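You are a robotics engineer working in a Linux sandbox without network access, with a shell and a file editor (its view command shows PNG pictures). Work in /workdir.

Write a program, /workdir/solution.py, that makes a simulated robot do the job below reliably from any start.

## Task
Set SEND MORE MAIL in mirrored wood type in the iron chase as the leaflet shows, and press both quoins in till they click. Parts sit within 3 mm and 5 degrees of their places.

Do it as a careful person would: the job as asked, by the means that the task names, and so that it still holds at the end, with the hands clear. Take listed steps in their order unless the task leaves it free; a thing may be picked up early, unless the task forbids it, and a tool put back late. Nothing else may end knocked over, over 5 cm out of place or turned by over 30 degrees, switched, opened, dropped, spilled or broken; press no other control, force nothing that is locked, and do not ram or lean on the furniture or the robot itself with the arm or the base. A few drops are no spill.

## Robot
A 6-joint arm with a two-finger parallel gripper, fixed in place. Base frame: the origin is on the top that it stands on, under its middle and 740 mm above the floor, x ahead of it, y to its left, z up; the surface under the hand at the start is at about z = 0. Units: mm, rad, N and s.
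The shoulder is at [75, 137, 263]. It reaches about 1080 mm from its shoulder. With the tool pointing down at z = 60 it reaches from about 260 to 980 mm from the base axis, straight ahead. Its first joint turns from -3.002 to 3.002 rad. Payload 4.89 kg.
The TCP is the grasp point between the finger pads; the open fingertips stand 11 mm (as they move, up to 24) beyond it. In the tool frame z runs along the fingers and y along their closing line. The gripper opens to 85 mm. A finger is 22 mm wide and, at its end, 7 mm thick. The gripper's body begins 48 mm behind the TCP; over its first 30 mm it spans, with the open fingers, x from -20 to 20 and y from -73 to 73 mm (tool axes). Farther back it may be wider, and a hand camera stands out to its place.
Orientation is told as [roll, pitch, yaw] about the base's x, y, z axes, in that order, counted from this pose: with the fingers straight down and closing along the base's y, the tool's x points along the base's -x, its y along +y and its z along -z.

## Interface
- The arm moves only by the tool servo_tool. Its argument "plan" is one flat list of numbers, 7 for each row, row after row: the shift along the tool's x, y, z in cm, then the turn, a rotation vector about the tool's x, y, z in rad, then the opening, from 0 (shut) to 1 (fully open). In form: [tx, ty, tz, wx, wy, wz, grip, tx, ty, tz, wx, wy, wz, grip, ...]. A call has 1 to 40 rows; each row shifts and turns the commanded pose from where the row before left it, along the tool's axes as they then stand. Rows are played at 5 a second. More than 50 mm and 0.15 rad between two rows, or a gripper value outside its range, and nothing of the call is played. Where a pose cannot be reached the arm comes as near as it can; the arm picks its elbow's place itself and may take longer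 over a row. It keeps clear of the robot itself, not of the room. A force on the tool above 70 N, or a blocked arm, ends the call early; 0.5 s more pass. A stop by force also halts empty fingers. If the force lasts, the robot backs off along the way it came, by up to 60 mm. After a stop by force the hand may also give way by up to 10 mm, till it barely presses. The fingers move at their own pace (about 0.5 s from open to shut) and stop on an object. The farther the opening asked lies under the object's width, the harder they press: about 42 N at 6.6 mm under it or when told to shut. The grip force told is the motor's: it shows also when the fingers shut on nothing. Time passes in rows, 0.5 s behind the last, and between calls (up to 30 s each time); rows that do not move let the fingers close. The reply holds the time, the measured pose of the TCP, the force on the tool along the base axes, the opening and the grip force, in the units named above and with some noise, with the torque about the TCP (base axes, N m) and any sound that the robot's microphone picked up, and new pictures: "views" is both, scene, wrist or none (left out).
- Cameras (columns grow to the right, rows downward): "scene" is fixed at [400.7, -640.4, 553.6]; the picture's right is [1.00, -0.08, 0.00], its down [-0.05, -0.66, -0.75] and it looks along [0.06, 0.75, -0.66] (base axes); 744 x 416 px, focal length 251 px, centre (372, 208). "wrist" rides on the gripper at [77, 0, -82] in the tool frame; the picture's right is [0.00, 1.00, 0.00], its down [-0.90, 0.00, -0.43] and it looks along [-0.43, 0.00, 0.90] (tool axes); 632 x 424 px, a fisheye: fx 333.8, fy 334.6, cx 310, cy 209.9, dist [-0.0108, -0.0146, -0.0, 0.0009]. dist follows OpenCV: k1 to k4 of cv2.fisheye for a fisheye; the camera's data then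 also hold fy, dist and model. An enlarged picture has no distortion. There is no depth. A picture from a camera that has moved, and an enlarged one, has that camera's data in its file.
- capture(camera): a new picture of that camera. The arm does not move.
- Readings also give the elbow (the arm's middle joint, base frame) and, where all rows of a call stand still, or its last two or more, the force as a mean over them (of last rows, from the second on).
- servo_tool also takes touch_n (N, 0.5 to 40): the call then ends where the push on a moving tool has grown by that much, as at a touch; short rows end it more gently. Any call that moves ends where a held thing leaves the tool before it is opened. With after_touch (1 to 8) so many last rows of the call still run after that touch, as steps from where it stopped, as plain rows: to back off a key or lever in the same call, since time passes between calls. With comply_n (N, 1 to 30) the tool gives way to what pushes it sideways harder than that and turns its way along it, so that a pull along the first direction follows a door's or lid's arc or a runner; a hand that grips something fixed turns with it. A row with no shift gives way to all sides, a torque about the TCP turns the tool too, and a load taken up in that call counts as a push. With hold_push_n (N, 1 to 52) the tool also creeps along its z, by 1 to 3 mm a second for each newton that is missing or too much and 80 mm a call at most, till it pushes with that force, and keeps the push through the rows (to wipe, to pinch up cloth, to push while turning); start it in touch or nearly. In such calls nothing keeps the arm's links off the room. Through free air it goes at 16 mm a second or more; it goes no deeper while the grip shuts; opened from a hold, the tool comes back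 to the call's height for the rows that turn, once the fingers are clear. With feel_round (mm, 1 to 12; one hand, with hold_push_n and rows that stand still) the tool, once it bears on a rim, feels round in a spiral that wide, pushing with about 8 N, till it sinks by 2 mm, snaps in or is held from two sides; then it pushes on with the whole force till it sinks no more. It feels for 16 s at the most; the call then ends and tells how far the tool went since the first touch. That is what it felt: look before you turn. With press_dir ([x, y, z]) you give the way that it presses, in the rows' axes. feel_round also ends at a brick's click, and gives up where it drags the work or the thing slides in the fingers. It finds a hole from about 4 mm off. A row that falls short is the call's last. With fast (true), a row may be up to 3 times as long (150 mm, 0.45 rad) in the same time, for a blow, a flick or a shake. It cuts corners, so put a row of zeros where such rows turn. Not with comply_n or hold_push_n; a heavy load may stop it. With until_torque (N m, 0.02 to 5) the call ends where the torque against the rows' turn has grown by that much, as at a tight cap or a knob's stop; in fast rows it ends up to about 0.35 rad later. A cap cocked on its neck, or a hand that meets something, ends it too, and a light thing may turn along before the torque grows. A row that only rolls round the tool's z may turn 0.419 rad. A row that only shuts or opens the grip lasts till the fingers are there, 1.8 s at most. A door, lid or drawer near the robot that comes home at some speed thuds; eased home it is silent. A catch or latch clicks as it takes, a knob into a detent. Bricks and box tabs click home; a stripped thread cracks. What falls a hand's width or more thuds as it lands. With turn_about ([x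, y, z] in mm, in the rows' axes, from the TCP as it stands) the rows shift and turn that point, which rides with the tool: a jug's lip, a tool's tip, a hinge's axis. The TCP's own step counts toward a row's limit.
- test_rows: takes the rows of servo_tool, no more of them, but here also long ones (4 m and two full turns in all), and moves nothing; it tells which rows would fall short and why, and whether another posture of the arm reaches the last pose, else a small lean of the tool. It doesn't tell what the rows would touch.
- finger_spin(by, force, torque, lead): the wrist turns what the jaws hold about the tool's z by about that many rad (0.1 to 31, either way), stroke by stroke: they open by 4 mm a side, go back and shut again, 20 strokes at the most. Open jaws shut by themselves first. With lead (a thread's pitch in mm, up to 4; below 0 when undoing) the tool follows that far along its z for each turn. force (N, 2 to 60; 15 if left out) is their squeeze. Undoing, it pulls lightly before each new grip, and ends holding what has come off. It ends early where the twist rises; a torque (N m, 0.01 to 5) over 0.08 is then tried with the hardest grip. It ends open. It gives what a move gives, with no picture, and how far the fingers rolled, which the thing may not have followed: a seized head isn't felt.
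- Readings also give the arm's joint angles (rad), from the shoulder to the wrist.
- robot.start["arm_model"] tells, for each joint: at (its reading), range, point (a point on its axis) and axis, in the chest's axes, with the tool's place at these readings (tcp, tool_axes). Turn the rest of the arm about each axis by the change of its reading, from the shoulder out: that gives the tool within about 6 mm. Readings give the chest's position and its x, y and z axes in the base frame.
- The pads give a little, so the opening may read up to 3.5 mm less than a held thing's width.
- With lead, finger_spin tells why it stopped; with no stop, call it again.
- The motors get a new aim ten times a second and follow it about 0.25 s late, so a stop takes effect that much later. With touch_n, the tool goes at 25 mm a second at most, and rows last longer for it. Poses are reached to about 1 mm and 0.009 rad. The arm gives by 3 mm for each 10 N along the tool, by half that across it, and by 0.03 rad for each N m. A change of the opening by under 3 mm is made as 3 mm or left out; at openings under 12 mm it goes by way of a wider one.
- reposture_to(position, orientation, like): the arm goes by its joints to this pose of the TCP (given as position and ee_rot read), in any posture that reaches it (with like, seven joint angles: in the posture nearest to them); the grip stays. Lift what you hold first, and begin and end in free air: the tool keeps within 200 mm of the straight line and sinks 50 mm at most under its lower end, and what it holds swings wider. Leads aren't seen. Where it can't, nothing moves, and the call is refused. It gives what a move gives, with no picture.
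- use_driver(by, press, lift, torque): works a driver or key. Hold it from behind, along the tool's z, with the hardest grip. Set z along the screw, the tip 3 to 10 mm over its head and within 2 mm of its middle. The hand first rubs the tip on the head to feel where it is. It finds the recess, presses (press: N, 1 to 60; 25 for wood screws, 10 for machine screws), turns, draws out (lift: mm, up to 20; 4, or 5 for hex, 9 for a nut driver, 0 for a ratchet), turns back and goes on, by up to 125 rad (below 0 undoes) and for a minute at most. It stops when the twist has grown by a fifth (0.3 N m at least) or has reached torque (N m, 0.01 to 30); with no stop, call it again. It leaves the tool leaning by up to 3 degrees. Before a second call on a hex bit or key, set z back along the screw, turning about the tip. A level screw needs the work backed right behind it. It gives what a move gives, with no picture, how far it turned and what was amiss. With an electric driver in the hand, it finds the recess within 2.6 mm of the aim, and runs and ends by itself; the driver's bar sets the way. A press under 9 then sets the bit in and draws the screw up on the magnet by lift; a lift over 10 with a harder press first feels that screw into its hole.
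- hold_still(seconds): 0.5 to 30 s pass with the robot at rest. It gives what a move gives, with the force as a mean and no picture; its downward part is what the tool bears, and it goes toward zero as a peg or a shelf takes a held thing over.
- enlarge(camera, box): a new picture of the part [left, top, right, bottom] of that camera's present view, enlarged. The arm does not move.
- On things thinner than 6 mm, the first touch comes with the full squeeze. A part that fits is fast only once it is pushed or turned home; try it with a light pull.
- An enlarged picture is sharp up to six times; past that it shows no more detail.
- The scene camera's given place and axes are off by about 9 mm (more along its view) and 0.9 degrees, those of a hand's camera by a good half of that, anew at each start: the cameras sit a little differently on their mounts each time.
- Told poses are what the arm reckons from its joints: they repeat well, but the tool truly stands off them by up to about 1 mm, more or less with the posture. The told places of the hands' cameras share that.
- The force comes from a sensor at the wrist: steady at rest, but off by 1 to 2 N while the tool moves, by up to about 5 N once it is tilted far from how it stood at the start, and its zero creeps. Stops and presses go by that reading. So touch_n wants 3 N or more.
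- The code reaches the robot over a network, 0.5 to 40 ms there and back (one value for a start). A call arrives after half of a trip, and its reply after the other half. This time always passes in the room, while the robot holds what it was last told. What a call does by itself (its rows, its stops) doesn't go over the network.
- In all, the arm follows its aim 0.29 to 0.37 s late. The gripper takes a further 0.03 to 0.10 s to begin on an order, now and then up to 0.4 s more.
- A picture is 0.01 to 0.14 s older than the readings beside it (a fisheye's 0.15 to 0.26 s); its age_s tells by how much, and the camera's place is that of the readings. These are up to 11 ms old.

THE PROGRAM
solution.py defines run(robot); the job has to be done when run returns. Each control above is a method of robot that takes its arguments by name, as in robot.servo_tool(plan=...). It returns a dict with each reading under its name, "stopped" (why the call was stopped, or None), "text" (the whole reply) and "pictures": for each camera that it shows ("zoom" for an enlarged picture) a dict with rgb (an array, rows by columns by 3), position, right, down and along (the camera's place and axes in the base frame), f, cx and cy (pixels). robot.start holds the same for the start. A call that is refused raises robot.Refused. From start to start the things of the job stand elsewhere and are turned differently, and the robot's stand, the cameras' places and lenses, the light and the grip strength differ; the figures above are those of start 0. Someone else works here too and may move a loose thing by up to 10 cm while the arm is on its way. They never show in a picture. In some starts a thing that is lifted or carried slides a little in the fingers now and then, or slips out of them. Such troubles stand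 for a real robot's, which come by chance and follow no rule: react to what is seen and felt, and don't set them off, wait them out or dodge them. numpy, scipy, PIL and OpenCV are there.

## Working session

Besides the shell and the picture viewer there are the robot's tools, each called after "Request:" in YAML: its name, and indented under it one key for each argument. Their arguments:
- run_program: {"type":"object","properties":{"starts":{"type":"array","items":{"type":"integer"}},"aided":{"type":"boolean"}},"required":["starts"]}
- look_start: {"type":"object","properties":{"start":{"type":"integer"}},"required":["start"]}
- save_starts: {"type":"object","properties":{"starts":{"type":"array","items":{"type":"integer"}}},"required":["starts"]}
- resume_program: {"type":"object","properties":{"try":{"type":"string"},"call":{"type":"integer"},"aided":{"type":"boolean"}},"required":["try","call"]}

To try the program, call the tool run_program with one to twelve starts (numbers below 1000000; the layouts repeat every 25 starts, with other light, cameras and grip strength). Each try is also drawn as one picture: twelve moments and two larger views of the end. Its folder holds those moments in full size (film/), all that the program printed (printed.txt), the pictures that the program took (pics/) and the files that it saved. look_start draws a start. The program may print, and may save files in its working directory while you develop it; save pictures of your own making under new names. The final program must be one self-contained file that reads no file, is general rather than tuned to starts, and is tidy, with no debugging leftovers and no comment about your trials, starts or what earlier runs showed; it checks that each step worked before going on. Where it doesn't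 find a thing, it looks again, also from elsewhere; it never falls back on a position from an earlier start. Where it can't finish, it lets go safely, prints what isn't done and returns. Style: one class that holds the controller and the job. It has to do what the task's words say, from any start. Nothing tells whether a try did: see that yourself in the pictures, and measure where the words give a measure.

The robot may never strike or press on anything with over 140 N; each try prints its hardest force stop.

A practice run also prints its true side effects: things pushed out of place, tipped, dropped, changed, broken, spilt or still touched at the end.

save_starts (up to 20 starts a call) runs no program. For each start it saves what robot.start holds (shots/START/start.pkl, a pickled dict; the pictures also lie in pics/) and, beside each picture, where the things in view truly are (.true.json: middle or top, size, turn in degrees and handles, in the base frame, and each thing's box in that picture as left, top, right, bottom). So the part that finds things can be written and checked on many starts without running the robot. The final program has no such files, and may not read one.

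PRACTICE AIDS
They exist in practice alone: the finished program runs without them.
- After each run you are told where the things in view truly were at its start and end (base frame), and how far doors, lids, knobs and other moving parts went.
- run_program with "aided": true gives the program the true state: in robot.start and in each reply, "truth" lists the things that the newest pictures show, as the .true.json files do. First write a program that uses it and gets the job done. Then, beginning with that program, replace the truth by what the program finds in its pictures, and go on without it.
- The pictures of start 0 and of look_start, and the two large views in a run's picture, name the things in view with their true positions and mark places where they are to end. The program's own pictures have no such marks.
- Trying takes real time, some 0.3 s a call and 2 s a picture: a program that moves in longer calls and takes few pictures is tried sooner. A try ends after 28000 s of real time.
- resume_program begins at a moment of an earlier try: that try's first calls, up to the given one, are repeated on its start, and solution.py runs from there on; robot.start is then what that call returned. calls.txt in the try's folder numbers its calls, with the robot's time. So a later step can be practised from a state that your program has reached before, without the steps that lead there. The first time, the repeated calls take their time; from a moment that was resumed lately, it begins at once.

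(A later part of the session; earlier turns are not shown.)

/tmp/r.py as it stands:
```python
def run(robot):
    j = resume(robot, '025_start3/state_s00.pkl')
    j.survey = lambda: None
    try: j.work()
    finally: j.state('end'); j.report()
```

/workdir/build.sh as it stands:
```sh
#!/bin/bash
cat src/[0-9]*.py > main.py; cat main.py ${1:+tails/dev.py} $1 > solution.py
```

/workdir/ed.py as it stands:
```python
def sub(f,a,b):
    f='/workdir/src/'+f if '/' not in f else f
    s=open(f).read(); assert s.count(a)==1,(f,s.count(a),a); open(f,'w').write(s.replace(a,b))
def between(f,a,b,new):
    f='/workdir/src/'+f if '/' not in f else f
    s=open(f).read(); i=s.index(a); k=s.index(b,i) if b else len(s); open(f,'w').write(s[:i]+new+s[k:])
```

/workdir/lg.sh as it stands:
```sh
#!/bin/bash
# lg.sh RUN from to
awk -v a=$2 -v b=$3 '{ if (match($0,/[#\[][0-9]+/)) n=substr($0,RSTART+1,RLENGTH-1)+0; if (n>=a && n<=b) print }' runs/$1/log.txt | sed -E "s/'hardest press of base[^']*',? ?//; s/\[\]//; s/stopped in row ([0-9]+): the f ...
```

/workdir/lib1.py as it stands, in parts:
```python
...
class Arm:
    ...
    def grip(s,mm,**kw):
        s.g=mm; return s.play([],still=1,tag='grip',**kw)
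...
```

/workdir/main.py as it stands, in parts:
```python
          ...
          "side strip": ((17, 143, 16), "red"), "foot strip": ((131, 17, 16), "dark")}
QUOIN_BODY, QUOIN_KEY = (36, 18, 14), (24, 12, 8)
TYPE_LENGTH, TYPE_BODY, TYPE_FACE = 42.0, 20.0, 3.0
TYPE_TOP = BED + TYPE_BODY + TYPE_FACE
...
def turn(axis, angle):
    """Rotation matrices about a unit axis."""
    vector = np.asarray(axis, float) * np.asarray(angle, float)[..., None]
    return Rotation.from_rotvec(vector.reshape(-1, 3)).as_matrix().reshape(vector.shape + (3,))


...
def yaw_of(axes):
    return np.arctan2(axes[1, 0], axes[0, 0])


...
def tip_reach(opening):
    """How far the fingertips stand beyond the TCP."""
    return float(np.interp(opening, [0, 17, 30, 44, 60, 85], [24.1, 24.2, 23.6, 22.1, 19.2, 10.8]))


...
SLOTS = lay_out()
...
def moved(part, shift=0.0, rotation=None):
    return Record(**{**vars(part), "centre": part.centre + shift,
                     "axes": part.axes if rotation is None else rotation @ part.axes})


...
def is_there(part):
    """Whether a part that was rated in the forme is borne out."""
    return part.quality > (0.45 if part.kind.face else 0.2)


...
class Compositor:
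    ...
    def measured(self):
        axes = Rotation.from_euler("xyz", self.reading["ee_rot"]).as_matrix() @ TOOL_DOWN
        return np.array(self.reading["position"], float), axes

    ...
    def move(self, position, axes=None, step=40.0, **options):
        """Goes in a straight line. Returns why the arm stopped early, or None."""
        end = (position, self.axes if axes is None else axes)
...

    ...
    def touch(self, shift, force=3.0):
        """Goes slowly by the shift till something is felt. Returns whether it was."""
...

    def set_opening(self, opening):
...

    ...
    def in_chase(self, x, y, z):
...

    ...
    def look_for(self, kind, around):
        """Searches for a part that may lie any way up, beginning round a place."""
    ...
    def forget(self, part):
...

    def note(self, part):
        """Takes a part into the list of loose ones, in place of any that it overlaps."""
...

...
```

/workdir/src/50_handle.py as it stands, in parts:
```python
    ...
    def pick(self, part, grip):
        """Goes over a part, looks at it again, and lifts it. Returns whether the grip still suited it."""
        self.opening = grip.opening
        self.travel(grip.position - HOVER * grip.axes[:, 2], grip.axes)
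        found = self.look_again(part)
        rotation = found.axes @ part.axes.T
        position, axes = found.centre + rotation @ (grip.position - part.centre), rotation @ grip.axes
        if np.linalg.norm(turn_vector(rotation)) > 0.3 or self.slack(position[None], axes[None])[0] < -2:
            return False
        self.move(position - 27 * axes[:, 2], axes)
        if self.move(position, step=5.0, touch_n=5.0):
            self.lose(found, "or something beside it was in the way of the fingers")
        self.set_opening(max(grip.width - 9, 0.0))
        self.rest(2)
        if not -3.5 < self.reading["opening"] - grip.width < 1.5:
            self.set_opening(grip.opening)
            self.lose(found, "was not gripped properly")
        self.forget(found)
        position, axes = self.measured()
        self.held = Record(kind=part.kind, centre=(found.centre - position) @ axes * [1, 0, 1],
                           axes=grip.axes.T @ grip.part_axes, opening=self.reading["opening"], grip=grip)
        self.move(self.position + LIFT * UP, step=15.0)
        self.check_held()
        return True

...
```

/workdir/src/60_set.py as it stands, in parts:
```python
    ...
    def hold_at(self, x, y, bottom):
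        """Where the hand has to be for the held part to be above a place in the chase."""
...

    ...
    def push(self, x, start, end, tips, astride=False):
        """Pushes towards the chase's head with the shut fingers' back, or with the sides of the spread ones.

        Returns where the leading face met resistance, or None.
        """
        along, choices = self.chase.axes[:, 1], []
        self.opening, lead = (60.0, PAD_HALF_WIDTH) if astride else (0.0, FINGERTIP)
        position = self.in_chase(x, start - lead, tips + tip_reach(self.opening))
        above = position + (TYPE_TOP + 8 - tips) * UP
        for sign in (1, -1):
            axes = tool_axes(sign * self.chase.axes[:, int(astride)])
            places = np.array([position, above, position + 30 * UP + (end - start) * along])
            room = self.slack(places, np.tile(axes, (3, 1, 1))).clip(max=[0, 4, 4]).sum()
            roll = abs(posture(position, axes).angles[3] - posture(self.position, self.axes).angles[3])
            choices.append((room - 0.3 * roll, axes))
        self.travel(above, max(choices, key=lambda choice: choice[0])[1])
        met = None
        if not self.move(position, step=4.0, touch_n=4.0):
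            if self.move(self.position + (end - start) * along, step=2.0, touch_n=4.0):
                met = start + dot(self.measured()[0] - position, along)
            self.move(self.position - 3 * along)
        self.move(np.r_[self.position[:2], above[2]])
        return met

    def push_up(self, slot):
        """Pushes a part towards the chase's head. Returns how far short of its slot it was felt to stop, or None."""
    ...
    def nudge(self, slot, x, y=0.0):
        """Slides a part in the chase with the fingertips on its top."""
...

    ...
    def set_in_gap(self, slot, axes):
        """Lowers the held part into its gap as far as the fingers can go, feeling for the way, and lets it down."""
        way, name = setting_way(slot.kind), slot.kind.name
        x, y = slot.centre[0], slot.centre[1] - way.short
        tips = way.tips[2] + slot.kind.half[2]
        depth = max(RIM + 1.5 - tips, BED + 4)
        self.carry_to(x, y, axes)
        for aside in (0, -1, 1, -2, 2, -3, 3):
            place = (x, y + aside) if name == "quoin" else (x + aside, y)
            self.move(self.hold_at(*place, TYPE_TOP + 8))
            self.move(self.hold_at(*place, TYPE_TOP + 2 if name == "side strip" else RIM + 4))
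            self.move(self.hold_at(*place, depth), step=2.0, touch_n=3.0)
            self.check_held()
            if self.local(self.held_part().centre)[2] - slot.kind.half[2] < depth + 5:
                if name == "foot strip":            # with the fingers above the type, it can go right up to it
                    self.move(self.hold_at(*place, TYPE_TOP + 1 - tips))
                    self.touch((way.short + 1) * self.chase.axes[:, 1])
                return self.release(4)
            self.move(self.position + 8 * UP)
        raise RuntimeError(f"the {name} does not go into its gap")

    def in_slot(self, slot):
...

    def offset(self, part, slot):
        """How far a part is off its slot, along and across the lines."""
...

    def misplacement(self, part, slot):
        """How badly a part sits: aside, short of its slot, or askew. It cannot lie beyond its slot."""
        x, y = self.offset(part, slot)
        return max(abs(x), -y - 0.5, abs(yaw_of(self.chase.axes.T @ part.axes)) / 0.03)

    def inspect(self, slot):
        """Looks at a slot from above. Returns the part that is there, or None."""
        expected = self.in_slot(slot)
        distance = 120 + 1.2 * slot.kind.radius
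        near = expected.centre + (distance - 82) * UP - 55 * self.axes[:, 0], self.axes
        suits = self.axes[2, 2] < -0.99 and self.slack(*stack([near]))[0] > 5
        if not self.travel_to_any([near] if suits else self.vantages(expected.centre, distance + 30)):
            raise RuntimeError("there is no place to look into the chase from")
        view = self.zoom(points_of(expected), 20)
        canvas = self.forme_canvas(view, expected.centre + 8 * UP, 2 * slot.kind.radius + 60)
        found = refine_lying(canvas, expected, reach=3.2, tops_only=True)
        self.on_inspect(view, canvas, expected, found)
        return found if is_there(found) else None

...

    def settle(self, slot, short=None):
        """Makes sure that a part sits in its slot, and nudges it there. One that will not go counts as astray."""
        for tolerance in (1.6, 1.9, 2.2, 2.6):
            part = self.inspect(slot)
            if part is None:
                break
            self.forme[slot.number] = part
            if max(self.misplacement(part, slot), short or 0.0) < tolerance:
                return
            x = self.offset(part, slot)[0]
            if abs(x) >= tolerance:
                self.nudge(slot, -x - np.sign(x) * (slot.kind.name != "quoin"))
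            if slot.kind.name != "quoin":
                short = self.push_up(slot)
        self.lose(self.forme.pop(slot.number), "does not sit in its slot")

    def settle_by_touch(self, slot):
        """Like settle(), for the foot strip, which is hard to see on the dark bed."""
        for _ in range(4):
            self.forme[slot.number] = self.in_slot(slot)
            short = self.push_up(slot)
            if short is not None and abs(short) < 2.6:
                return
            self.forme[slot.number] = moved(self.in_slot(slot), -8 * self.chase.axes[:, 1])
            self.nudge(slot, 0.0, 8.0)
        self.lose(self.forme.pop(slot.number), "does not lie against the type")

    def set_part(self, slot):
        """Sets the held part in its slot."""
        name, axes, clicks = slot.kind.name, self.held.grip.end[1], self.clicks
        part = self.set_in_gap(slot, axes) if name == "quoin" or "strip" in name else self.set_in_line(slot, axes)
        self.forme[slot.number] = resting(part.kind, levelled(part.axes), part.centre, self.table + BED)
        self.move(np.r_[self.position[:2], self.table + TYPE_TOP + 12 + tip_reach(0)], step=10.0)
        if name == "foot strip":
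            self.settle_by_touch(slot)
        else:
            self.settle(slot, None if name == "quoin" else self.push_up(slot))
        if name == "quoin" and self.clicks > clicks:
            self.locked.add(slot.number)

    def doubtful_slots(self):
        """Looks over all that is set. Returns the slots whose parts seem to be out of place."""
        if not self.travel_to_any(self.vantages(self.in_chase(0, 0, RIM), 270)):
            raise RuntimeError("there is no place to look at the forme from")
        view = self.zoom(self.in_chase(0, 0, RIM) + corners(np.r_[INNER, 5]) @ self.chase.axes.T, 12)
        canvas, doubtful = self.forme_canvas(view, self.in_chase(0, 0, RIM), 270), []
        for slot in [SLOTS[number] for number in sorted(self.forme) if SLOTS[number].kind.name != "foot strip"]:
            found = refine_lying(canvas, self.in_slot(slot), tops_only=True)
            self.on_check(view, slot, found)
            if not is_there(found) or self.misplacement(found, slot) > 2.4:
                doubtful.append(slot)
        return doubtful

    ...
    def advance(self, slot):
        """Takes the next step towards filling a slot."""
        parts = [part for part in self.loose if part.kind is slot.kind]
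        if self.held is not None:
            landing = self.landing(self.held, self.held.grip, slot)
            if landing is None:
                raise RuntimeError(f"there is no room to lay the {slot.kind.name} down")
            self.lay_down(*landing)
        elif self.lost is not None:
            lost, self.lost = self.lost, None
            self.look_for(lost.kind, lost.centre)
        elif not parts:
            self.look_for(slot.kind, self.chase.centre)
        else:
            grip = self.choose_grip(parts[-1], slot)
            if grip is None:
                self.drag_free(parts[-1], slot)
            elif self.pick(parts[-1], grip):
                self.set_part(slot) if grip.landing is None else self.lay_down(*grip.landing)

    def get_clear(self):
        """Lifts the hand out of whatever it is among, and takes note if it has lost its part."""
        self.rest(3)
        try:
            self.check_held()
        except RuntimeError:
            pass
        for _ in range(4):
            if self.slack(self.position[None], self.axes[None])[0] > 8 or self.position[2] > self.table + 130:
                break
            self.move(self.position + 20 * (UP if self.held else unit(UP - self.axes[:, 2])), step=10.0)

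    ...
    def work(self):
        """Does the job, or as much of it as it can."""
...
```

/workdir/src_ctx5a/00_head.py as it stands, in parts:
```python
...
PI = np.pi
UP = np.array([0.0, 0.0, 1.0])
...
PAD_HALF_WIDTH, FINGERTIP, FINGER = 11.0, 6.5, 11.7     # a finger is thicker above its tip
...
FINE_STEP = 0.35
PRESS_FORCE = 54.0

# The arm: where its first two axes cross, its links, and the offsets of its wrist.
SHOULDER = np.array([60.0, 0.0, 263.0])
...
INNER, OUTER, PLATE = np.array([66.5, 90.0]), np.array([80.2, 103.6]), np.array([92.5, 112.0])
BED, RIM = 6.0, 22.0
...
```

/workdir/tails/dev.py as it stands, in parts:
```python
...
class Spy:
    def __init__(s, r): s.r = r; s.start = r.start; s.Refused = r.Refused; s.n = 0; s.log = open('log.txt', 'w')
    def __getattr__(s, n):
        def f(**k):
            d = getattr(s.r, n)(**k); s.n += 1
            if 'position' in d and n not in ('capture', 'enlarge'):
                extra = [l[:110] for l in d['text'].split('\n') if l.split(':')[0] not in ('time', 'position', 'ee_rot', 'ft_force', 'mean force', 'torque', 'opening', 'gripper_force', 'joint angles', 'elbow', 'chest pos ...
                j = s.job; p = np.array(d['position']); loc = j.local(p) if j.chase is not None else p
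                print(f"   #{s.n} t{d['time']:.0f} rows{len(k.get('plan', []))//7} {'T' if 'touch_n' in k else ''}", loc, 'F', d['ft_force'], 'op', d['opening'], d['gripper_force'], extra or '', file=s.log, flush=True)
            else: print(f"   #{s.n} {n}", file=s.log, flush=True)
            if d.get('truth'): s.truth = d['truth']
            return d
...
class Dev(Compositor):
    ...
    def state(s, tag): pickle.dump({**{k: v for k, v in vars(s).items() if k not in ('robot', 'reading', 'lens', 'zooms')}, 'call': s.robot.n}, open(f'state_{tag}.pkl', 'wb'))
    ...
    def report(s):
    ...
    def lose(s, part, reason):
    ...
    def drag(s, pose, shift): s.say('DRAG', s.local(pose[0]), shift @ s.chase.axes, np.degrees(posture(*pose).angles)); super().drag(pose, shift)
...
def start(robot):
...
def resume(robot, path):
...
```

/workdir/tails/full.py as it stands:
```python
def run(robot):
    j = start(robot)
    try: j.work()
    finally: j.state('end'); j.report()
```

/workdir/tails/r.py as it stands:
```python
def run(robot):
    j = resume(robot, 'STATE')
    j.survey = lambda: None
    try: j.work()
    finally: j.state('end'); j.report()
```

```bash
cd /workdir && cat ed.py && cp -r src src_ctx6a && python3 - <<'E'
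from ed import *
sub('60_set.py', '''                if name == "foot strip":            # with the fingers above the type, it can go right up to it
                    self.move(self.hold_at(*place, TYPE_TOP + 1 - tips))
                    self.touch((way.short + 1) * self.chase.axes[:, 1])
''', '')
between('60_set.py', '    def misplacement(self', '    def inspect(self', '''    def is_boxed_in(self, slot):
        """Whether other parts are set between a slot and the chase's foot, or it lies at the foot itself."""
        return slot.kind.name == "quoin" or any(
            SLOTS[number].centre[1] < slot.centre[1] - slot.kind.half[1]
            and abs(SLOTS[number].centre[0] - slot.centre[0]) < SLOTS[number].kind.half[0] + slot.kind.half[0] - 1
            for number in self.forme)

    def misplacement(self, part, slot):
        """How badly a part sits: aside, short of its slot, or askew, as far as there is room for that."""
        x, y = self.offset(part, slot)
        askew = abs(yaw_of(self.chase.axes.T @ part.axes)) / 0.03
        return abs(x) if self.is_boxed_in(slot) else max(abs(x), -y - 0.5, askew)

''')
between('60_set.py', '    def settle(self', '    def set_part(self', '''    def settle(self, slot, short=None):
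        """Makes sure that a part sits in its slot, and nudges it there. One that stays far off counts as astray."""
        for tolerance in (1.6, 2.0, 2.5, FAR_OFF):
            part = self.inspect(slot)
            if part is None:
                break
            self.forme[slot.number] = part
            if max(self.misplacement(part, slot), short or 0.0) < tolerance:
                return
            x = self.offset(part, slot)[0]
            if abs(x) >= tolerance:
                self.nudge(slot, -x - np.sign(x) * (slot.kind.name != "quoin"))
            if not self.is_boxed_in(slot):
                short = self.push_up(slot)
        self.lose(self.forme.pop(slot.number), "does not sit in its slot")

    def settle_by_touch(self, slot):
        """Draws the foot strip up to the type by its near edge, till the fingers fit behind it and can push it."""
        self.forme[slot.number] = self.in_slot(slot)
        for _ in range(4):
            behind = self.in_chase(0, FINGERTIP + 3.5 - INNER[1], RIM + tip_reach(0))
            self.drag((behind, self.axes), 12 * self.chase.axes[:, 1])
            short = self.push_up(slot)
            if short is not None and abs(short) < 2.6:
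                return
        self.lose(self.forme.pop(slot.number), "does not lie against the type")

''')
sub('60_set.py', '''            if not is_there(found) or self.misplacement(found, slot) > 2.4:
''', '''            x, y = self.offset(found, slot)
            if not is_there(found) or abs(x) > 2.4 or y < -FAR_OFF and not self.is_boxed_in(slot):
''')
sub('60_set.py', '''            lost, self.lost = self.lost, None
            self.look_for(lost.kind, lost.centre)
''', '''            lost, self.lost = self.lost, None
            if not (lost.kind is slot.kind and self.fell_into_place(lost, slot)):
                self.look_for(lost.kind, lost.centre)
''')
sub('60_set.py', '''    def get_clear(self):''', '''    def fell_into_place(self, part, slot):
        """Whether a part that went astray near its slot turns out to sit in it."""
        if np.abs(self.offset(part, slot)).max() > 20:
            return False
        found = self.inspect(slot)
        if found is None or found.quality < 0.6 or self.misplacement(found, slot) > FAR_OFF:
            return False
        self.forme[slot.number] = found
        self.settle_by_touch(slot) if slot.kind.name == "foot strip" else self.settle(slot)
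        return True

    def get_clear(self):''')
sub('00_head.py', 'PRESS_FORCE = 54.0\n', 'PRESS_FORCE = 54.0\nFAR_OFF = 4.5                                           # the quoins cannot close a wider gap\n')
s=open('tails/dev.py').read()
s=s.replace("d = getattr(s.r, n)(**k); s.n += 1\n", "d = getattr(s.r, n)(**k); s.n += 1\n            if s.n > s.cap: raise KeyError('call cap')\n").replace("s.n = 0; s.log", "s.n = 0; s.cap = 1500; s.log")
open('tails/dev.py','w').write(s)
open('tails/full.py','w').write('''def run(robot):
    j = start(robot)
    try: j.work()
    except KeyError as e: print('ABORT', e)
    finally: j.state('end'); j.report()
''')
E
cat tails/r.py; sed -n '/def drag(self/,/def drag_free/p' src/50_handle.py
```

```text
def sub(f,a,b):
    f='/workdir/src/'+f if '/' not in f else f
    s=open(f).read(); assert s.count(a)==1,(f,s.count(a),a); open(f,'w').write(s.replace(a,b))
def between(f,a,b,new):
    f='/workdir/src/'+f if '/' not in f else f
    s=open(f).read(); i=s.index(a); k=s.index(b,i) if b else len(s); open(f,'w').write(s[:i]+new+s[k:])
def run(robot):
    j = resume(robot, 'STATE')
    j.survey = lambda: None
    try: j.work()
    finally: j.state('end'); j.report()
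    def drag(self, pose, shift):
        """Rests the shut fingertips lightly on a part, and slides it along under them."""
        self.opening = 0.0
        self.travel(pose[0] + LIFT * UP, pose[1])
        if self.move(pose[0] + 7 * UP, step=5.0, touch_n=3.0) or self.touch(-12 * UP):
            self.move(self.position - UP)
            self.move(self.position + shift, step=4.0, touch_n=6.0)
        self.move(self.position + (LIFT + 15) * UP)

    def drag_free(self, part, slot):
```

```bash
cd /workdir && python3 - <<'E'
from ed import *
sub('60_set.py', '''        Returns where the leading face met resistance, or None.
''', '''        Fingers that come down on the part itself draw it along by its top instead.
        Returns where the leading face met resistance, or None.
''')
sub('60_set.py', '''        if not self.move(position, step=4.0, touch_n=4.0):
            if self.move(self.position + (end - start) * along, step=2.0, touch_n=4.0):
''', '''        if self.move(position, step=4.0, touch_n=4.0):
            self.move(self.position - UP)
            self.move(self.position + 12 * along, step=4.0, touch_n=6.0)
        else:
            if self.move(self.position + (end - start) * along, step=2.0, touch_n=4.0):
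''')
between('60_set.py', '    def settle_by_touch(self', '    def set_part(self', '''    def settle_by_touch(self, slot):
        """Like settle(), for the foot strip, which is hard to see on the dark bed."""
        self.forme[slot.number] = self.in_slot(slot)
        for _ in range(5):
            short = self.push_up(slot)
            if short is not None and abs(short) < 2.6:
                return
        self.lose(self.forme.pop(slot.number), "does not lie against the type")

''')
sub('50_handle.py', '''        self.forget(found)
        position, axes = self.measured()
        self.held =''', '''        self.forget(found)
        if "strip" in part.kind.name and (self.reading["opening"] < STRIP_GAUGE) != (grip.width < STRIP_GAUGE):
            self.set_opening(grip.opening)          # its sides look alike, but the fingers tell them apart
            self.note(moved(found, rotation=turn(found.axes[:, part.kind.half.argmax()], PI / 2)))
            return False
        position, axes = self.measured()
        self.held =''')
sub('00_head.py', 'QUOIN_BODY, QUOIN_KEY', 'STRIP_GAUGE = 16.35                                     # between a strip\'s height and its width\nQUOIN_BODY, QUOIN_KEY')
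open('tails/r.py','w').write('''def run(robot):
    j = resume(robot, 'STATE')
    j.survey = lambda: None
    try: j.work()
    except KeyError as e: print('ABORT', e)
    finally: j.state('end'); j.report()
''')
E
grep -h -A6 'grip \(side\|foot\) strip' runs/0[23]*/log.txt | grep -o 'op 1[5-7]\.[0-9] [0-9.]*' | sort | uniq -c | head -40; ./build.sh tails/full.py
```

```text
      1 op 16.7 40.7
      1 op 16.7 41.0
      1 op 16.8 35.3
      1 op 16.8 35.5
      1 op 16.8 39.1
      1 op 16.8 39.2
      1 op 16.8 39.3
      1 op 17.1 29.2
      1 op 17.1 29.4
      1 op 17.1 29.7
      1 op 17.2 34.8
      1 op 17.2 35.1
      1 op 17.2 35.3
      1 op 17.2 35.7
      1 op 17.2 38.9Traceback (most recent call last):
  File "<stdin>", line 33, in <module>
  File "/workdir/ed.py", line 3, in sub
    s=open(f).read(); assert s.count(a)==1,(f,s.count(a),a); open(f,'w').write(s.replace(a,b))
                             ^^^^^^^^^^^^^
AssertionError: ('/workdir/src/00_head.py', 0, 'QUOIN_BODY, QUOIN_KEY')
```

```bash
cd /workdir && grep -n QUOIN_BODY src/*.py | head -3; for f in runs/0[23]*/log.txt; do awk -v f=${f:5:10} '/ grip /{k=$3; n=0} /rows2/&&k!=""&&n==0{match($0,/op [0-9.]+ [0-9.]+/); s=substr($0,RSTART+3,RLENGTH-3); split(s,a," "); if(a[2]>10 && a[1]>1 && a[1]<19){o=o" "k":"a[1]; n=1}} END{if(o)print f,o}' $f; done
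```

```text
src/05_kit.py:26:QUOIN_BODY, QUOIN_KEY = (36, 18, 14), (24, 12, 8)
src/25_parts.py:12:        body, material, upper = QUOIN_BODY, "steel", (QUOIN_KEY, "brass")
020_start0  reglet:16.0 reglet:8.5 reglet:8.5
023_start0  quoin:12.0
024_start3  reglet:15.9 reglet:8.4 reglet:8.4 reglet:15.9 reglet:8.4 reglet:8.4 reglet:8.4 reglet:8.4 reglet:8.4 reglet:8.4 reglet:8.4 reglet:8.4 reglet:8.4 reglet:8.4 reglet:8.4 reglet:8.4 reglet:8.4 reglet:8.4 reglet:8.4 reglet:8.4 reglet:8.4
025_start3  reglet:15.9 reglet:8.4 reglet:8.4 reglet:15.9 reglet:8.4 reglet:8.4 side:17.2 foot:17.2 foot:16.8 foot:2.8
025_start4  reglet:15.9 reglet:8.4 reglet:8.4 reglet:15.9 reglet:8.4 reglet:8.4 side:17.2 foot:16.8
030_start3  reglet:15.9 reglet:8.4 reglet:8.4 reglet:15.9 reglet:8.4 reglet:8.4 side:17.2 foot:17.2 foot:16.8 quoin:12.0 quoin:12.0
031_start0  reglet:16.0 reglet:8.5 reglet:8.5 reglet:16.0 reglet:8.5 reglet:8.5
031_start1  reglet:16.0 reglet:8.5 reglet:8.5 reglet:16.0 reglet:16.0 reglet:8.5 reglet:8.5 side:16.7 foot:16.7 quoin:12.1
031_start2  reglet:16.1 reglet:8.4 reglet:8.4 reglet:16.1 reglet:8.4 reglet:8.4 side:16.8 side:17.1 foot:17.1 quoin:11.9 quoin:11.9
031_start4  reglet:15.9 reglet:8.4 reglet:8.4 reglet:15.9 reglet:8.4 reglet:8.4 side:16.8 foot:16.8
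```

```bash
cd /workdir && python3 - <<'E'
from ed import *
sub('05_kit.py', 'QUOIN_BODY, QUOIN_KEY', 'STRIP_GAUGE = 16.5                                      # between a strip\'s height and its width\nQUOIN_BODY, QUOIN_KEY')
open('tails/r.py','w').write('''def run(robot):
    j = resume(robot, 'STATE')
    j.survey = lambda: None
    try: j.work()
    except KeyError as e: print('ABORT', e)
    finally: j.state('end'); j.report()
''')
E
./build.sh tails/full.py && python3 -c "import solution" && grep -n STRIP_GAUGE solution.py
```

```text
72:STRIP_GAUGE = 16.5                                      # between a strip's height and its width
1479:        if "strip" in part.kind.name and (self.reading["opening"] < STRIP_GAUGE) != (grip.width < STRIP_GAUGE):
```

Request:
run_program:
  starts: [5,6,7,8]
  aided: true

```text
start 5: the program ran to its end; ended at 1230 s after 729 calls; force stops 0; side effects: none; picture: runs/032_start5/film.png
truly, at the start (base frame, mm): side furniture strip middle [716.0, 144.0, 8.0], turned -135.0 degrees; letter s block middle [606.0, -256.0, 12.0], turned -129.0 degrees; letter e block middle [800.0, -184.0, 12.0], turned -19.0 degrees; letter n block middle [421.0, -411.0, 12.0], turned 141.0 degrees; letter d block middle [827.0, 42.0, 12.0], turned 109.0 degrees; thin reglet strip middle [735.0, 409.0, 4.0], turned -132.0 degrees; letter m block middle [460.0, -67.0, 12.0], turned -175.0 degrees; letter o block middle [427.0, -198.0, 12.0], turned -156.0 degrees; letter r block middle [506.0, -313.0, 12.0], turned 99.0 degrees; letter e block middle [728.0, -140.0, 12.0], turned 40.0 degrees; thin reglet strip middle [1048.0, 95.0, 4.0], turned 3.0 degrees; letter m block middle [259.0, -60.0, 12.0], turned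 2.0 degrees; letter a block middle [572.0, -111.0, 12.0], turned -41.0 degrees; letter i block middle [314.0, -148.0, 12.0], turned 74.0 degrees; letter l block middle [667.0, -161.0, 12.0], turned -116.0 degrees; blank spacer middle [937.0, 115.0, 8.0], turned 178.0 degrees
truly, at the end (base frame, mm): side furniture strip middle [601.0, -3.0, 14.0], turned -135.0 degrees; letter s block middle [643.0, 110.0, 18.0], turned 45.0 degrees; letter e block middle [616.0, 12.0, 18.0], turned 45.0 degrees; letter n block middle [605.0, 73.0, 18.0], turned -135.0 degrees; letter d block middle [583.0, 50.0, 18.0], turned 45.0 degrees; thin reglet strip middle [666.0, 26.0, 14.0], turned 45.0 degrees; letter m block middle [711.0, 36.0, 18.0], turned 45.0 degrees; letter o block middle [653.0, 49.0, 18.0], turned -135.0 degrees; letter r block middle [634.0, 30.0, 18.0], turned 45.0 degrees; letter e block middle [625.0, 92.0, 18.0], turned 45.0 degrees; thin reglet strip middle [630.0, 62.0, 14.0], turned 45.0 degrees; letter m block middle [676.0, 72.0, 18.0], turned 45.0 degrees; letter a block middle [688.0, 13.0, 18.0], turned 45.0 degrees; letter i block middle [673.0, -2.0, 18.0], turned 45.0 degrees; letter l block middle [661.0, -14.0, 18.0], turned 45.0 degrees; blank spacer middle [648.0, -27.0, 14.0], turned -135.0 degrees
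The forme is set, and both quoins have clicked home.
16 checked; off: 
leans 0 drags 4

start 6: the program ran to its end; ended at 722 s after 452 calls; force stops 0; side effects: none; picture: runs/032_start6/film.png
truly, at the start (base frame, mm): side furniture strip middle [759.0, 325.0, 8.0], turned -166.0 degrees; letter s block middle [833.0, -245.0, 12.0], turned 30.0 degrees; letter e block middle [404.0, -181.0, 12.0], turned -81.0 degrees; letter n block middle [509.0, -300.0, 12.0], turned 77.0 degrees; letter d block middle [514.0, -392.0, 12.0], turned 12.0 degrees; thin reglet strip middle [856.0, 177.0, 4.0], turned 80.0 degrees; letter m block middle [316.0, -334.0, 12.0], turned 59.0 degrees; letter o block middle [389.0, -373.0, 12.0], turned 56.0 degrees; letter r block middle [613.0, -211.0, 12.0], turned 126.0 degrees; letter e block middle [668.0, -293.0, 12.0], turned 98.0 degrees; thin reglet strip middle [962.0, -100.0, 4.0], turned -59.0 degrees; letter m block middle [554.0, -182.0, 12.0], turned -85.0 degrees; letter a block middle [436.0, -257.0, 12.0], turned 94.0 degrees; letter i block middle [605.0, -346.0, 12.0], turned 62.0 degrees; letter l block middle [707.0, -407.0, 12.0], turned 62.0 degrees; blank spacer middle [905.0, 328.0, 8.0], turned -61.0 degrees
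truly, at the end (base frame, mm): letter s block middle [678.0, 4.0, 18.0], turned 45.0 degrees; letter e block middle [660.0, -14.0, 18.0], turned 45.0 degrees; letter n block middle [640.0, -34.0, 18.0], turned 45.0 degrees; letter d block middle [514.0, -392.0, 12.0], turned 12.0 degrees; letter m block middle [316.0, -334.0, 12.0], turned 59.0 degrees; letter o block middle [389.0, -373.0, 12.0], turned 56.0 degrees; letter r block middle [613.0, -211.0, 12.0], turned 126.0 degrees; letter e block middle [668.0, -293.0, 12.0], turned 98.0 degrees; letter m block middle [554.0, -182.0, 12.0], turned -85.0 degrees; letter a block middle [436.0, -257.0, 12.0], turned 94.0 degrees; letter i block middle [605.0, -346.0, 12.0], turned 62.0 degrees; letter l block middle [707.0, -407.0, 12.0], turned 62.0 degrees; foot furniture strip middle [1020.0, 112.0, 8.0], turned 19.0 degrees; spring quoin middle [1115.0, 65.0, 9.0], turned 106.0 degrees; spring quoin middle [1069.0, -126.0, 9.0], turned -26.0 degrees
281 the D is no longer where it was
309 the D was not gripped properly
332 the D was not gripped properly
350 the D is no longer where it was
367 the D is no longer where it was
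386 the D is no longer where it was
404 the D is no longer where it was
421 the D is no longer where it was
422 the D is no longer where it was
452 the D is no longer where it was
ABORT 'too many troubles'
0 checked; off: 
leans 0 drags 0

start 7: the program ran to its end; ended at 1322 s after 786 calls; force stops 1, the hardest at 70 N; side effects: none; picture: runs/032_start7/film.png
truly, at the start (base frame, mm): side furniture strip middle [511.0, 324.0, 8.0], turned -37.0 degrees; letter s block middle [797.0, -327.0, 12.0], turned 38.0 degrees; letter e block middle [694.0, -394.0, 12.0], turned 31.0 degrees; letter n block middle [906.0, 40.0, 12.0], turned 128.0 degrees; letter d block middle [741.0, -183.0, 12.0], turned 7.0 degrees; thin reglet strip middle [295.0, 155.0, 4.0], turned 36.0 degrees; letter m block middle [823.0, 119.0, 12.0], turned 47.0 degrees; letter o block middle [937.0, -38.0, 12.0], turned -81.0 degrees; letter r block middle [875.0, -163.0, 12.0], turned 44.0 degrees; letter e block middle [956.0, -208.0, 12.0], turned 38.0 degrees; thin reglet strip middle [775.0, 232.0, 4.0], turned -117.0 degrees; letter m block middle [1040.0, -176.0, 12.0], turned -31.0 degrees; letter a block middle [834.0, -279.0, 12.0], turned -141.0 degrees; letter i block middle [1006.0, -286.0, 12.0], turned -98.0 degrees; letter l block middle [776.0, -109.0, 12.0], turned 95.0 degrees; blank spacer middle [553.0, 88.0, 8.0], turned -53.0 degrees
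truly, at the end (base frame, mm): side furniture strip middle [674.0, -71.0, 14.0], turned -45.0 degrees; letter s block middle [561.0, -29.0, 18.0], turned 135.0 degrees; letter e block middle [660.0, -56.0, 18.0], turned 135.0 degrees; letter n block middle [599.0, -67.0, 18.0], turned 135.0 degrees; letter d block middle [621.0, -89.0, 18.0], turned 135.0 degrees; thin reglet strip middle [646.0, -6.0, 14.0], turned 135.0 degrees; letter m block middle [600.0, 4.0, 18.0], turned 135.0 degrees; letter o block middle [623.0, -19.0, 18.0], turned -45.0 degrees; letter r block middle [642.0, -38.0, 18.0], turned 135.0 degrees; letter e block middle [579.0, -47.0, 18.0], turned 135.0 degrees; thin reglet strip middle [610.0, -42.0, 14.0], turned -45.0 degrees; letter m block middle [636.0, 40.0, 18.0], turned 135.0 degrees; letter a block middle [659.0, 17.0, 18.0], turned 135.0 degrees; letter i block middle [674.0, 1.0, 18.0], turned -45.0 degrees; letter l block middle [686.0, -11.0, 18.0], turned 135.0 degrees; blank spacer middle [699.0, -24.0, 14.0], turned -45.0 degrees
111 the S or something beside it was in the way of the fingers
The forme is set, and both quoins have clicked home.
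16 checked; off: 
leans 1 drags 5

start 8: the program ran to its end; ended at 1673 s after 1501 calls; force stops 0; side effects: none; picture: runs/032_start8/film.png
truly, at the start (base frame, mm): side furniture strip middle [1061.0, -62.0, 8.0], turned -2.0 degrees; letter s block middle [414.0, -405.0, 12.0], turned 158.0 degrees; letter e block middle [487.0, -461.0, 12.0], turned 112.0 degrees; letter n block middle [523.0, -147.0, 12.0], turned 65.0 degrees; letter d block middle [294.0, -190.0, 12.0], turned 8.0 degrees; thin reglet strip middle [976.0, 79.0, 4.0], turned 167.0 degrees; letter m block middle [575.0, -217.0, 12.0], turned 9.0 degrees; letter o block middle [660.0, -257.0, 12.0], turned -141.0 degrees; letter r block middle [531.0, -346.0, 12.0], turned 151.0 degrees; letter e block middle [900.0, -199.0, 12.0], turned 156.0 degrees; thin reglet strip middle [895.0, -3.0, 4.0], turned 49.0 degrees; letter m block middle [782.0, -423.0, 12.0], turned 1.0 degrees; letter a block middle [780.0, -291.0, 12.0], turned -142.0 degrees; letter i block middle [594.0, -388.0, 12.0], turned -96.0 degrees; letter l block middle [445.0, -326.0, 12.0], turned 59.0 degrees; blank spacer middle [771.0, 211.0, 8.0], turned 77.0 degrees
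truly, at the end (base frame, mm): side furniture strip middle [1061.0, -62.0, 8.0], turned -2.0 degrees; letter s block middle [678.0, 4.0, 18.0], turned 45.0 degrees; letter e block middle [487.0, -461.0, 12.0], turned 112.0 degrees; letter n block middle [640.0, -33.0, 18.0], turned 45.0 degrees; letter d block middle [294.0, -190.0, 12.0], turned 8.0 degrees; thin reglet strip middle [976.0, 79.0, 4.0], turned 167.0 degrees; letter m block middle [575.0, -217.0, 12.0], turned 9.0 degrees; letter o block middle [660.0, -257.0, 12.0], turned -141.0 degrees; letter r block middle [531.0, -346.0, 12.0], turned 151.0 degrees; letter e block middle [660.0, -14.0, 18.0], turned 45.0 degrees; thin reglet strip middle [895.0, -3.0, 4.0], turned 49.0 degrees; letter m block middle [782.0, -423.0, 12.0], turned 1.0 degrees; letter a block middle [780.0, -291.0, 12.0], turned -142.0 degrees; letter i block middle [594.0, -388.0, 12.0], turned -96.0 degrees; letter l block middle [445.0, -326.0, 12.0], turned 59.0 degrees; blank spacer middle [771.0, 211.0, 8.0], turned 77.0 degrees
881 the D could not be set
ABORT 'call cap'
0 checked; off: 
leans 0 drags 0
```

```bash
cd /workdir; ./lg.sh 032_start6 0 335 200 | grep -v '^ #' | grep -v 'INSPECT\|short' | cut -c1-190 | tail -52
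```

```text
[42] STAND True [31.4 138. 0.1] -> [30.5 134. 0.1] 0.8 room 81.0
[44] STAND True [-0. 560. 0.] -> [-1. 557.3 0. ] 179.8 room -19.0
[53] STAND True [38.7 557.2 0. ] -> [38.7 556.5 0. ] -179.7 room 18.0
[56] note L at [-217.4 -245.1 10. ] up [0. 0. 1.] yaw 14.4 q 0.76
[58] note O at [-341.9 -96.6 10. ] up [0. 0. 1.] yaw -31.3 q 0.77
[60] note I at [-246. -129.4 10. ] up [0. 0. 1.] yaw -163.0 q 0.76
[65] note E at [-163.6 -136.4 10. ] up [0. 0. 1.] yaw 51.5 q 0.73
[67] note S at [-13.1 -219.6 10. ] up [0. 0. 1.] yaw -15.1 q 0.71
[68] note R at [-144.4 -38.5 10. ] up [0. 0. 1.] yaw 80.8 q 0.73
[69] note M at [-166.1 23.9 10. ] up [0. 0. 1.] yaw -130.9 q 0.76
[70] note E at [-269.9 130.2 10. ] up [0. 0. 1.] yaw -126.2 q 0.68
[71] note reglet at [182.7 -209.5 4.3] up [0. 1. 0.] yaw 75.8 q 0.88
[72] note quoin at [244.5 -303.4 9. ] up [0. 1. 0.] yaw -71.6 q 0.81
[78] note A at [-297. 54.7 10. ] up [0. 0. 1.] yaw 48.7 q 0.69
[83] note quoin at [402.6 -198.2 9. ] up [0. 1. 0.] yaw 60.8 q 0.85
[84] note foot strip at [373.6 -99.9 8. ] up [0. 0. 1.] yaw -26.4 q 0.89
[86] note reglet at [302.4 64.3 4.3] up [0. 1. 0.] yaw 34.4 q 0.98
[88] note spacer at [444.6 136.1 8. ] up [0. 0. 1.] yaw 73.9 q 0.95
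[91] note O at [-417.7 4.7 10. ] up [0. 0. 1.] yaw 9.9 q 0.82
[92] note M at [-441.8 84.4 10. ] up [0. 0. 1.] yaw 13.8 q 0.76
[93] note N at [-281. -29.3 10. ] up [0. 0. 1.] yaw -147.6 q 0.74
[100] note side strip at [337.7 237.6 8. ] up [0. 0. 1.] yaw -31.7 q 0.87
[146] FILL 0 S
[146] grip S at [-13.1 -219.6 10. ] up [0. 0. 1.] yaw -15.1 q 0.71 (array([-27.1, 0. , 0. , 123. ]), 0.0, np.float64(56.0), None) 0.0s
[148] note S at [-14.4 -216.8 10. ] up [0. 0. 1.] yaw -15.1 q 0.78
[169] FILL 1 E
[169] grip E at [-269.9 130.2 10. ] up [0. 0. 1.] yaw -126.2 q 0.68 (array([-47.5, 0. , 0. , 33.7]), 0.0, np.float64(56.0), None) 0.1s
[171] note E at [-272.7 130.5 10. ] up [0. 0. 1.] yaw -125.3 q 0.80
[193] FILL 2 N
[193] grip N at [-281. -29.3 10. ] up [0. 0. 1.] yaw -147.6 q 0.74 (array([-48. , 0. , 0. , -125.4]), 0.0, np.float64(56.0), None) 0.0s
[195] note N at [-281.5 -27.7 10. ] up [0. 0. 1.] yaw -148.0 q 0.76
[216] FILL 3 D
[266] STUDY D at [32.2 27.2 21.5] up [1. 0. 0.] yaw 93.2 q 0.26 -> D at [27. 45.9 -18.2] up [0.9 0.1 0.5] yaw 81.7 q 0.14 True TRUE letter e [27. 68.5 18.1] yaw -0 tilt 0 size [24.0, 42.0, 2
[278] STUDY D at [-370.5 -414.5 15.5] up [-1. 0. 0.] yaw -52.4 q 0.88 -> D at [-350.2 -427.7 13. ] up [-0. -0. -1.] yaw 14.0 q 0.78 False 
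[278] note D at [-350.2 -427.7 13. ] up [-0. -0. -1.] yaw 14.0 q 0.78
[278] grip D at [-350.2 -427.7 13. ] up [-0. -0. -1.] yaw 14.0 q 0.78 (array([-55.6, 42.3, 17.1, 162.1]), np.float64(-0.7853981633974483), np.float64(45.0), array([-337.8, -222.5, 27.1])) 0.
[281] TROUBLE the D is no longer where it was
[282] FILL 3 D
[302] STUDY D at [-308.5 -428.8 13. ] up [0. 0. -1.] yaw -157.1 q 0.98 -> D at [-307. -481.6 13. ] up [-0. -0. -1.] yaw -29.0 q 0.81 False 
[302] note D at [-307. -481.6 13. ] up [-0. -0. -1.] yaw -29.0 q 0.81
[302] grip D at [-307. -481.6 13. ] up [-0. -0. -1.] yaw -29.0 q 0.81 (array([-58.6, 14.9, 43. , 111.3]), np.float64(-0.7853981633973731), np.float64(56.0), array([-338.6, -222.8, 26.1])) 0.
[304] note D at [-312.3 -471.4 13. ] up [-0. -0. -1.] yaw -42.8 q 1.00
[309] TROUBLE the D was not gripped properly
[311] FILL 3 D
[325] STUDY D at [-308. -452.9 13. ] up [0. 0. -1.] yaw 127.2 q 0.99 -> D at [-271.3 -443.7 13. ] up [-0. -0. -1.] yaw 151.1 q 0.91 False 
[325] note D at [-271.3 -443.7 13. ] up [-0. -0. -1.] yaw 151.1 q 0.91
[325] grip D at [-271.3 -443.7 13. ] up [-0. -0. -1.] yaw 151.1 q 0.91 (array([-56.8, 16.3, 42.5, 113.4]), np.float64(-0.7853981633974483), np.float64(56.0), array([-338.6, -222.8, 26.1])) 0
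[327] note D at [-279.5 -435.5 13. ] up [-0. -0. -1.] yaw 144.1 q 0.99
[332] TROUBLE the D was not gripped properly
[334] FILL 3 D
```

```bash
cd /workdir && ./lg.sh 032_start8 0 400 200 | grep -v '^ #' | grep -v 'INSPECT\|short' | cut -c1-150 | head -70;  ./lg.sh 032_start7 104 113 420
```

```text
[42] STAND True [4.1 130.8 1. ] -> [0.1 129.5 1. ] 0.0 room 63.0
[44] STAND True [0. 560. 0.] -> [3. 558. 0.] 179.6 room -17.0
[53] STAND True [41. 557.7 0. ] -> [40. 557. 0.] 179.8 room 17.0
[58] note E at [-411.5 -126.7 10. ] up [0. 0. 1.] yaw 68.9 q 0.70
[60] note M at [-175. -308.4 10. ] up [0. 0. 1.] yaw -43.3 q 0.74
[62] note I at [-283.4 -150.4 10. ] up [0. 0. 1.] yaw -141.4 q 0.75
[63] note R at [-298.3 -76.2 10. ] up [0. 0. 1.] yaw 106.8 q 0.71
[65] note A at [-82.7 -214.5 10. ] up [0. 0. 1.] yaw 173.9 q 0.82
[66] note O at [-144. -104.3 10. ] up [0. 0. 1.] yaw -5.4 q 0.72
[67] note M at [-176.4 -15.9 10. ] up [0. 0. 1.] yaw -34.6 q 0.73
[68] note E at [67.5 -234.1 10. ] up [0. 0. 1.] yaw 111.5 q 0.76
[69] note O at [-354.8 202.1 10. ] up [0. 0. 1.] yaw -36.6 q 0.80
[70] note quoin at [1.9 -150.5 9. ] up [0. 1. 0.] yaw -71.2 q 0.89
[71] note N at [-163.6 71.1 10. ] up [0. 0. 1.] yaw 20.0 q 0.69
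[72] note side strip at [278.8 -249.5 8. ] up [0. 0. 1.] yaw 133.5 q 0.89
[73] note quoin at [173.5 -226.3 9. ] up [0. 1. 0.] yaw -148.0 q 0.88
[74] note reglet at [202.8 -90.7 4.3] up [0. 1. 0.] yaw 3.9 q 0.94
[86] note reglet at [317.3 -90.5 4.3] up [0. 1. 0.] yaw 121.8 q 0.93
[87] note spacer at [266.3 148.4 8. ] up [0. 0. 1.] yaw 31.9 q 0.90
[91] note S at [-422.9 -36. 10. ] up [0. 0. 1.] yaw 112.8 q 0.71
[92] note L at [-343.7 -1.9 10. ] up [0. 0. 1.] yaw 13.0 q 0.68
[113] note foot strip at [342.9 259.8 8. ] up [0. 0. 1.] yaw 100.8 q 0.89
[167] FILL 0 S
[167] grip S at [-422.9 -36. 10. ] up [0. 0. 1.] yaw 112.8 q 0.71 (array([-63.2, 0. , 0. , 139. ]), 0.0, np.float64(56.0), None) 0.1s
[169] note S at [-423. -34.7 10. ] up [0. 0. 1.] yaw -67.0 q 0.76
[169] grip S at [-423. -34.7 10. ] up [0. 0. 1.] yaw -67.0 q 0.76 (array([-63.3, 0. , 0. , 138.7]), 0.0, np.float64(56.0), None) 0.0s
[171] note S at [-423.3 -33.9 10. ] up [0. 0. 1.] yaw 113.9 q 0.76
[171] grip S at [-423.3 -33.9 10. ] up [0. 0. 1.] yaw 113.9 q 0.76 (array([-63.3, 0. , 0. , 137.8]), 0.0, np.float64(56.0), None) 0.0s
[173] note S at [-423.4 -34.4 10. ] up [0. 0. 1.] yaw 113.0 q 0.76
[195] FILL 1 E
[195] grip E at [67.5 -234.1 10. ] up [0. 0. 1.] yaw 111.5 q 0.76 (array([-22.3, 0. , 0. , 1.3]), 0.0, np.float64(56.0), None) 0.1s
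[197] note E at [66.5 -233.9 10. ] up [0. 0. 1.] yaw 111.0 q 0.77
[218] FILL 2 N
[218] grip N at [-163.6 71.1 10. ] up [0. 0. 1.] yaw 20.0 q 0.69 (array([-33.7, 0. , 0. , 81.4]), 0.0, np.float64(56.0), None) 0.0s
[220] note N at [-165. 70.6 10. ] up [0. 0. 1.] yaw 18.3 q 0.75
[242] FILL 3 D
 #104 enlarge
[104] note A at [-317.1 51.1 10. ] up [0. 0. 1.] yaw 84.2 q 0.88
 #105 enlarge
[105] note I at [-444.9 -66.7 10. ] up [0. 0. 1.] yaw -52.6 q 0.69
 #106 enlarge
[106] note R at [-263.3 -60.9 10. ] up [0. 0. 1.] yaw -91.0 q 0.73
 #107 enlarge
[107] FILL 0 S
[107] grip S at [-324.8 112.2 10. ] up [0. 0. 1.] yaw -97.8 q 0.70 (array([-33.7, 0. , 0. , 19.2]), np.float64(0.0), np.float64(41.0), array([168.5, -125.2, 25.5])) 1.8s
 #108 t145 rows18 [-331.6 112.9 80.8] F [0.1, 0.7, 0.7] op 40.9 0.0 
 #109 enlarge
[109] note S at [-324.4 112.4 10. ] up [0. 0. 1.] yaw -97.8 q 0.74
 #110 t146 rows1 [-330.9 113. 52.8] F [0.7, 0.3, 0.8] op 40.9 0.1 
 #111 t148 rows6 T [-331.3 112.8 26.1] F [0.8, -0.3, 0.4] op 40.9 0.1 ['the forearm leant on something, up to 12 N']
[111] TROUBLE the S or something beside it was in the way of the fingers
 #112 t150 rows3 [-331.1 112.8 25.9] F [0.9, -0.4, 0.5] op 40.9 0.0 
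 #113 t151 rows2 [-331.3 112.8 45.2] F [0.8, 0.8, -0.1] op 40.9 0.1 
```

```bash
cd /workdir && grep -n 'stopped in\|leant' runs/032_start7/log.txt | grep -v 'force on the tool changed' | cut -c1-330; ls runs/032_start6/pics | sed -n '1,200p' | grep -v json | tr '\n' ' ' | cut -c1-1500; cat runs/032_start6/calls.txt | sed -n '88,94p' | cut -c1-150
```

```text
135:   #111 t148 rows6 T [-331.3  112.8   26.1] F [0.8, -0.3, 0.4] op 40.9 0.1 ['the forearm leant on something, up to 12 N']
443:   #361 t595 rows1  [-8.8  7.9 41. ] F [3.6, 3.2, 0.6] op 49.3 0.1 ['stopped in row 1: the force on the tool passed its limit at 70 N (the readings are from after the stop); the c']
000_scene.png 000_wrist.png 003_wrist.png 006_wrist.png 009_zoom.png 011_zoom.png 014_zoom.png 016_zoom.png 019_zoom.png 021_zoom.png 024_zoom.png 053_wrist.png 055_wrist.png 067_wrist.png 069_wrist.png 070_zoom.png 071_zoom.png 073_zoom.png 074_zoom.png 075_zoom.png 076_zoom.png 077_zoom.png 078_zoom.png 079_zoom.png 080_zoom.png 081_zoom.png 082_zoom.png 083_zoom.png 084_zoom.png 085_zoom.png 087_zoom.png 088_zoom.png 089_zoom.png 090_zoom.png 092_wrist.png 093_zoom.png 094_zoom.png 095_zoom.png 097_zoom.png 098_zoom.png 099_zoom.png 100_zoom.png 101_zoom.png 102_zoom.png 103_zoom.png 104_zoom.png 105_zoom.png 108_wrist.png 109_zoom.png 110_zoom.png 111_zoom.png 114_wrist.png 115_zoom.png 116_zoom.png 117_zoom.png 118_zoom.png 119_zoom.png 120_zoom.png 121_zoom.png 124_wrist.png 125_zoom.png 126_zoom.png 127_zoom.png 128_zoom.png 129_zoom.png 130_zoom.png 132_wrist.png 133_zoom.png 134_zoom.png 135_zoom.png 136_zoom.png 137_zoom.png 140_wrist.png 141_zoom.png 142_zoom.png 143_zoom.png 144_zoom.png 145_zoom.png 147_wrist.png 150_wrist.png 151_zoom.png 152_zoom.png 154_wrist.png 155_zoom.png 156_zoom.png 159_wrist.png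 160_zoom.png 161_zoom.png 162_zoom.png 164_wrist.png 165_zoom.png 166_zoom.png 167_zoom.png 168_zoom.png 169_zoom.png 172_zoom.png 195_zoom.png 198_zoom.png 222_zoom.png 224_zoom.png 
88 129.4 s enlarge
89 134.4 s servo_tool
90 134.4 s capture
91 134.6 s enlarge
92 135.2 s enlarge
93 135.9 s enlarge
94 142.3 s servo_tool
```

```bash
cd /workdir && cat t5.py; cat dv.py | head -30; du -sh runs; df -h /workdir | tail -1
```

```text
from t3 import *
import sys
ims=[];errs=[];T=0
for f,v,t in items():
    v.tint=table_tint(v,np.array([-.03,.11,4.9])); c=np.array(t['centre'],float); t0=time.time()
    cv=make_canvas(v,np.r_[c[:2],12],max(t['size'])+60,float(sys.argv[1]))
    p=identify(cv,np.r_[c[:2]+[4,-5],12],14,0,KINDS.values(),usual_rests); T+=time.time()-t0
    dy=np.degrees(wrap(yaw_of(p.axes)-np.radians(t['yaw']))); 
    if len(p.kind.alike)>1: dy=(dy+90)%180-90
    e=p.centre-c; errs.append((e[0],e[1],dy,p.quality))
    bad=p.kind.name!=kname(t) or abs(dy)>2.5 or p.quality<.55
    if bad: print(f,t['name'],p.kind.name,e,round(dy,1),round(p.quality,2))
    if bad or len(errs)%12==0: i=classmap(cv); outline(i,cv,p); ims.append(i[::-1])
errs=np.array(errs); print(len(errs),T/len(errs),np.median(abs(errs),0),np.percentile(abs(errs),90,axis=0),errs[:,3].min()); mont(ims[:30],'v/a.png',6,250)
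import json,glob,cv2,numpy as np
from scipy.spatial.transform import Rotation as Rot
from scipy.ndimage import map_coordinates, gaussian_filter
from scipy.optimize import least_squares
def load(f):
    c=json.load(open(f[:-4]+'.json'))
    c={k:(np.array(v) if isinstance(v,list) else v) for k,v in c.items()}
    c['rgb']=cv2.imread(f)[:,:,::-1].copy(); c['file']=f; return c
def pose(c,he):
    R=np.array([c['right'],c['down'],c['along']]).T
    U,_,V=np.linalg.svd(R);R=U@V
    return c['position']+R@he[:3],R@Rot.from_rotvec(he[3:]).as_matrix()
def proj(c,P,he):
    p,R=pose(c,he); d=(P-p)@R
    if 'dist' in c:
        r=np.hypot(d[...,0],d[...,1]); th=np.arctan2(r,d[...,2]); k=c['dist']
        t=th*(1+k[0]*th**2+k[1]*th**4+k[2]*th**6+k[3]*th**8)/np.maximum(r,1e-9)
        return np.stack([c['cx']+c['f']*t*d[...,0], c['cy']+c['fy']*t*d[...,1]],-1)
    return np.stack([c['cx']+c['f']*d[...,0]/d[...,2], c['cy']+c['f']*d[...,1]/d[...,2]],-1)
def Rz(a): return Rot.from_rotvec([0,0,a]).as_matrix()
def ortho(c,he,cen,yaw,z,w,h,res):
    x,y=np.meshgrid((np.arange(int(w/res))+.5)*res-w/2,h/2-(np.arange(int(h/res))+.5)*res)
    P=np.stack([x,y,0*x],-1)@Rz(yaw).T+np.array([cen[0],cen[1],z])
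    uv=proj(c,P,he).astype(np.float32)-0.5
    return cv2.remap(c['rgb'],uv[...,0],uv[...,1],cv2.INTER_LINEAR)
def ray(c,u,v,he):
    p,R=pose(c,he); x=(u-c['cx'])/c['f']; y=(v-c['cy'])/c.get('fy',c['f'])
    if 'dist' in c:
        t=np.hypot(x,y); th=t;k=c['dist']
        for _ in range(10): th=t/(1+k[0]*th**2+k[1]*th**4+k[2]*th**6+k[3]*th**8)
5.0G	runs
/dev/vda        252G  6.5G   75G   8% /
```

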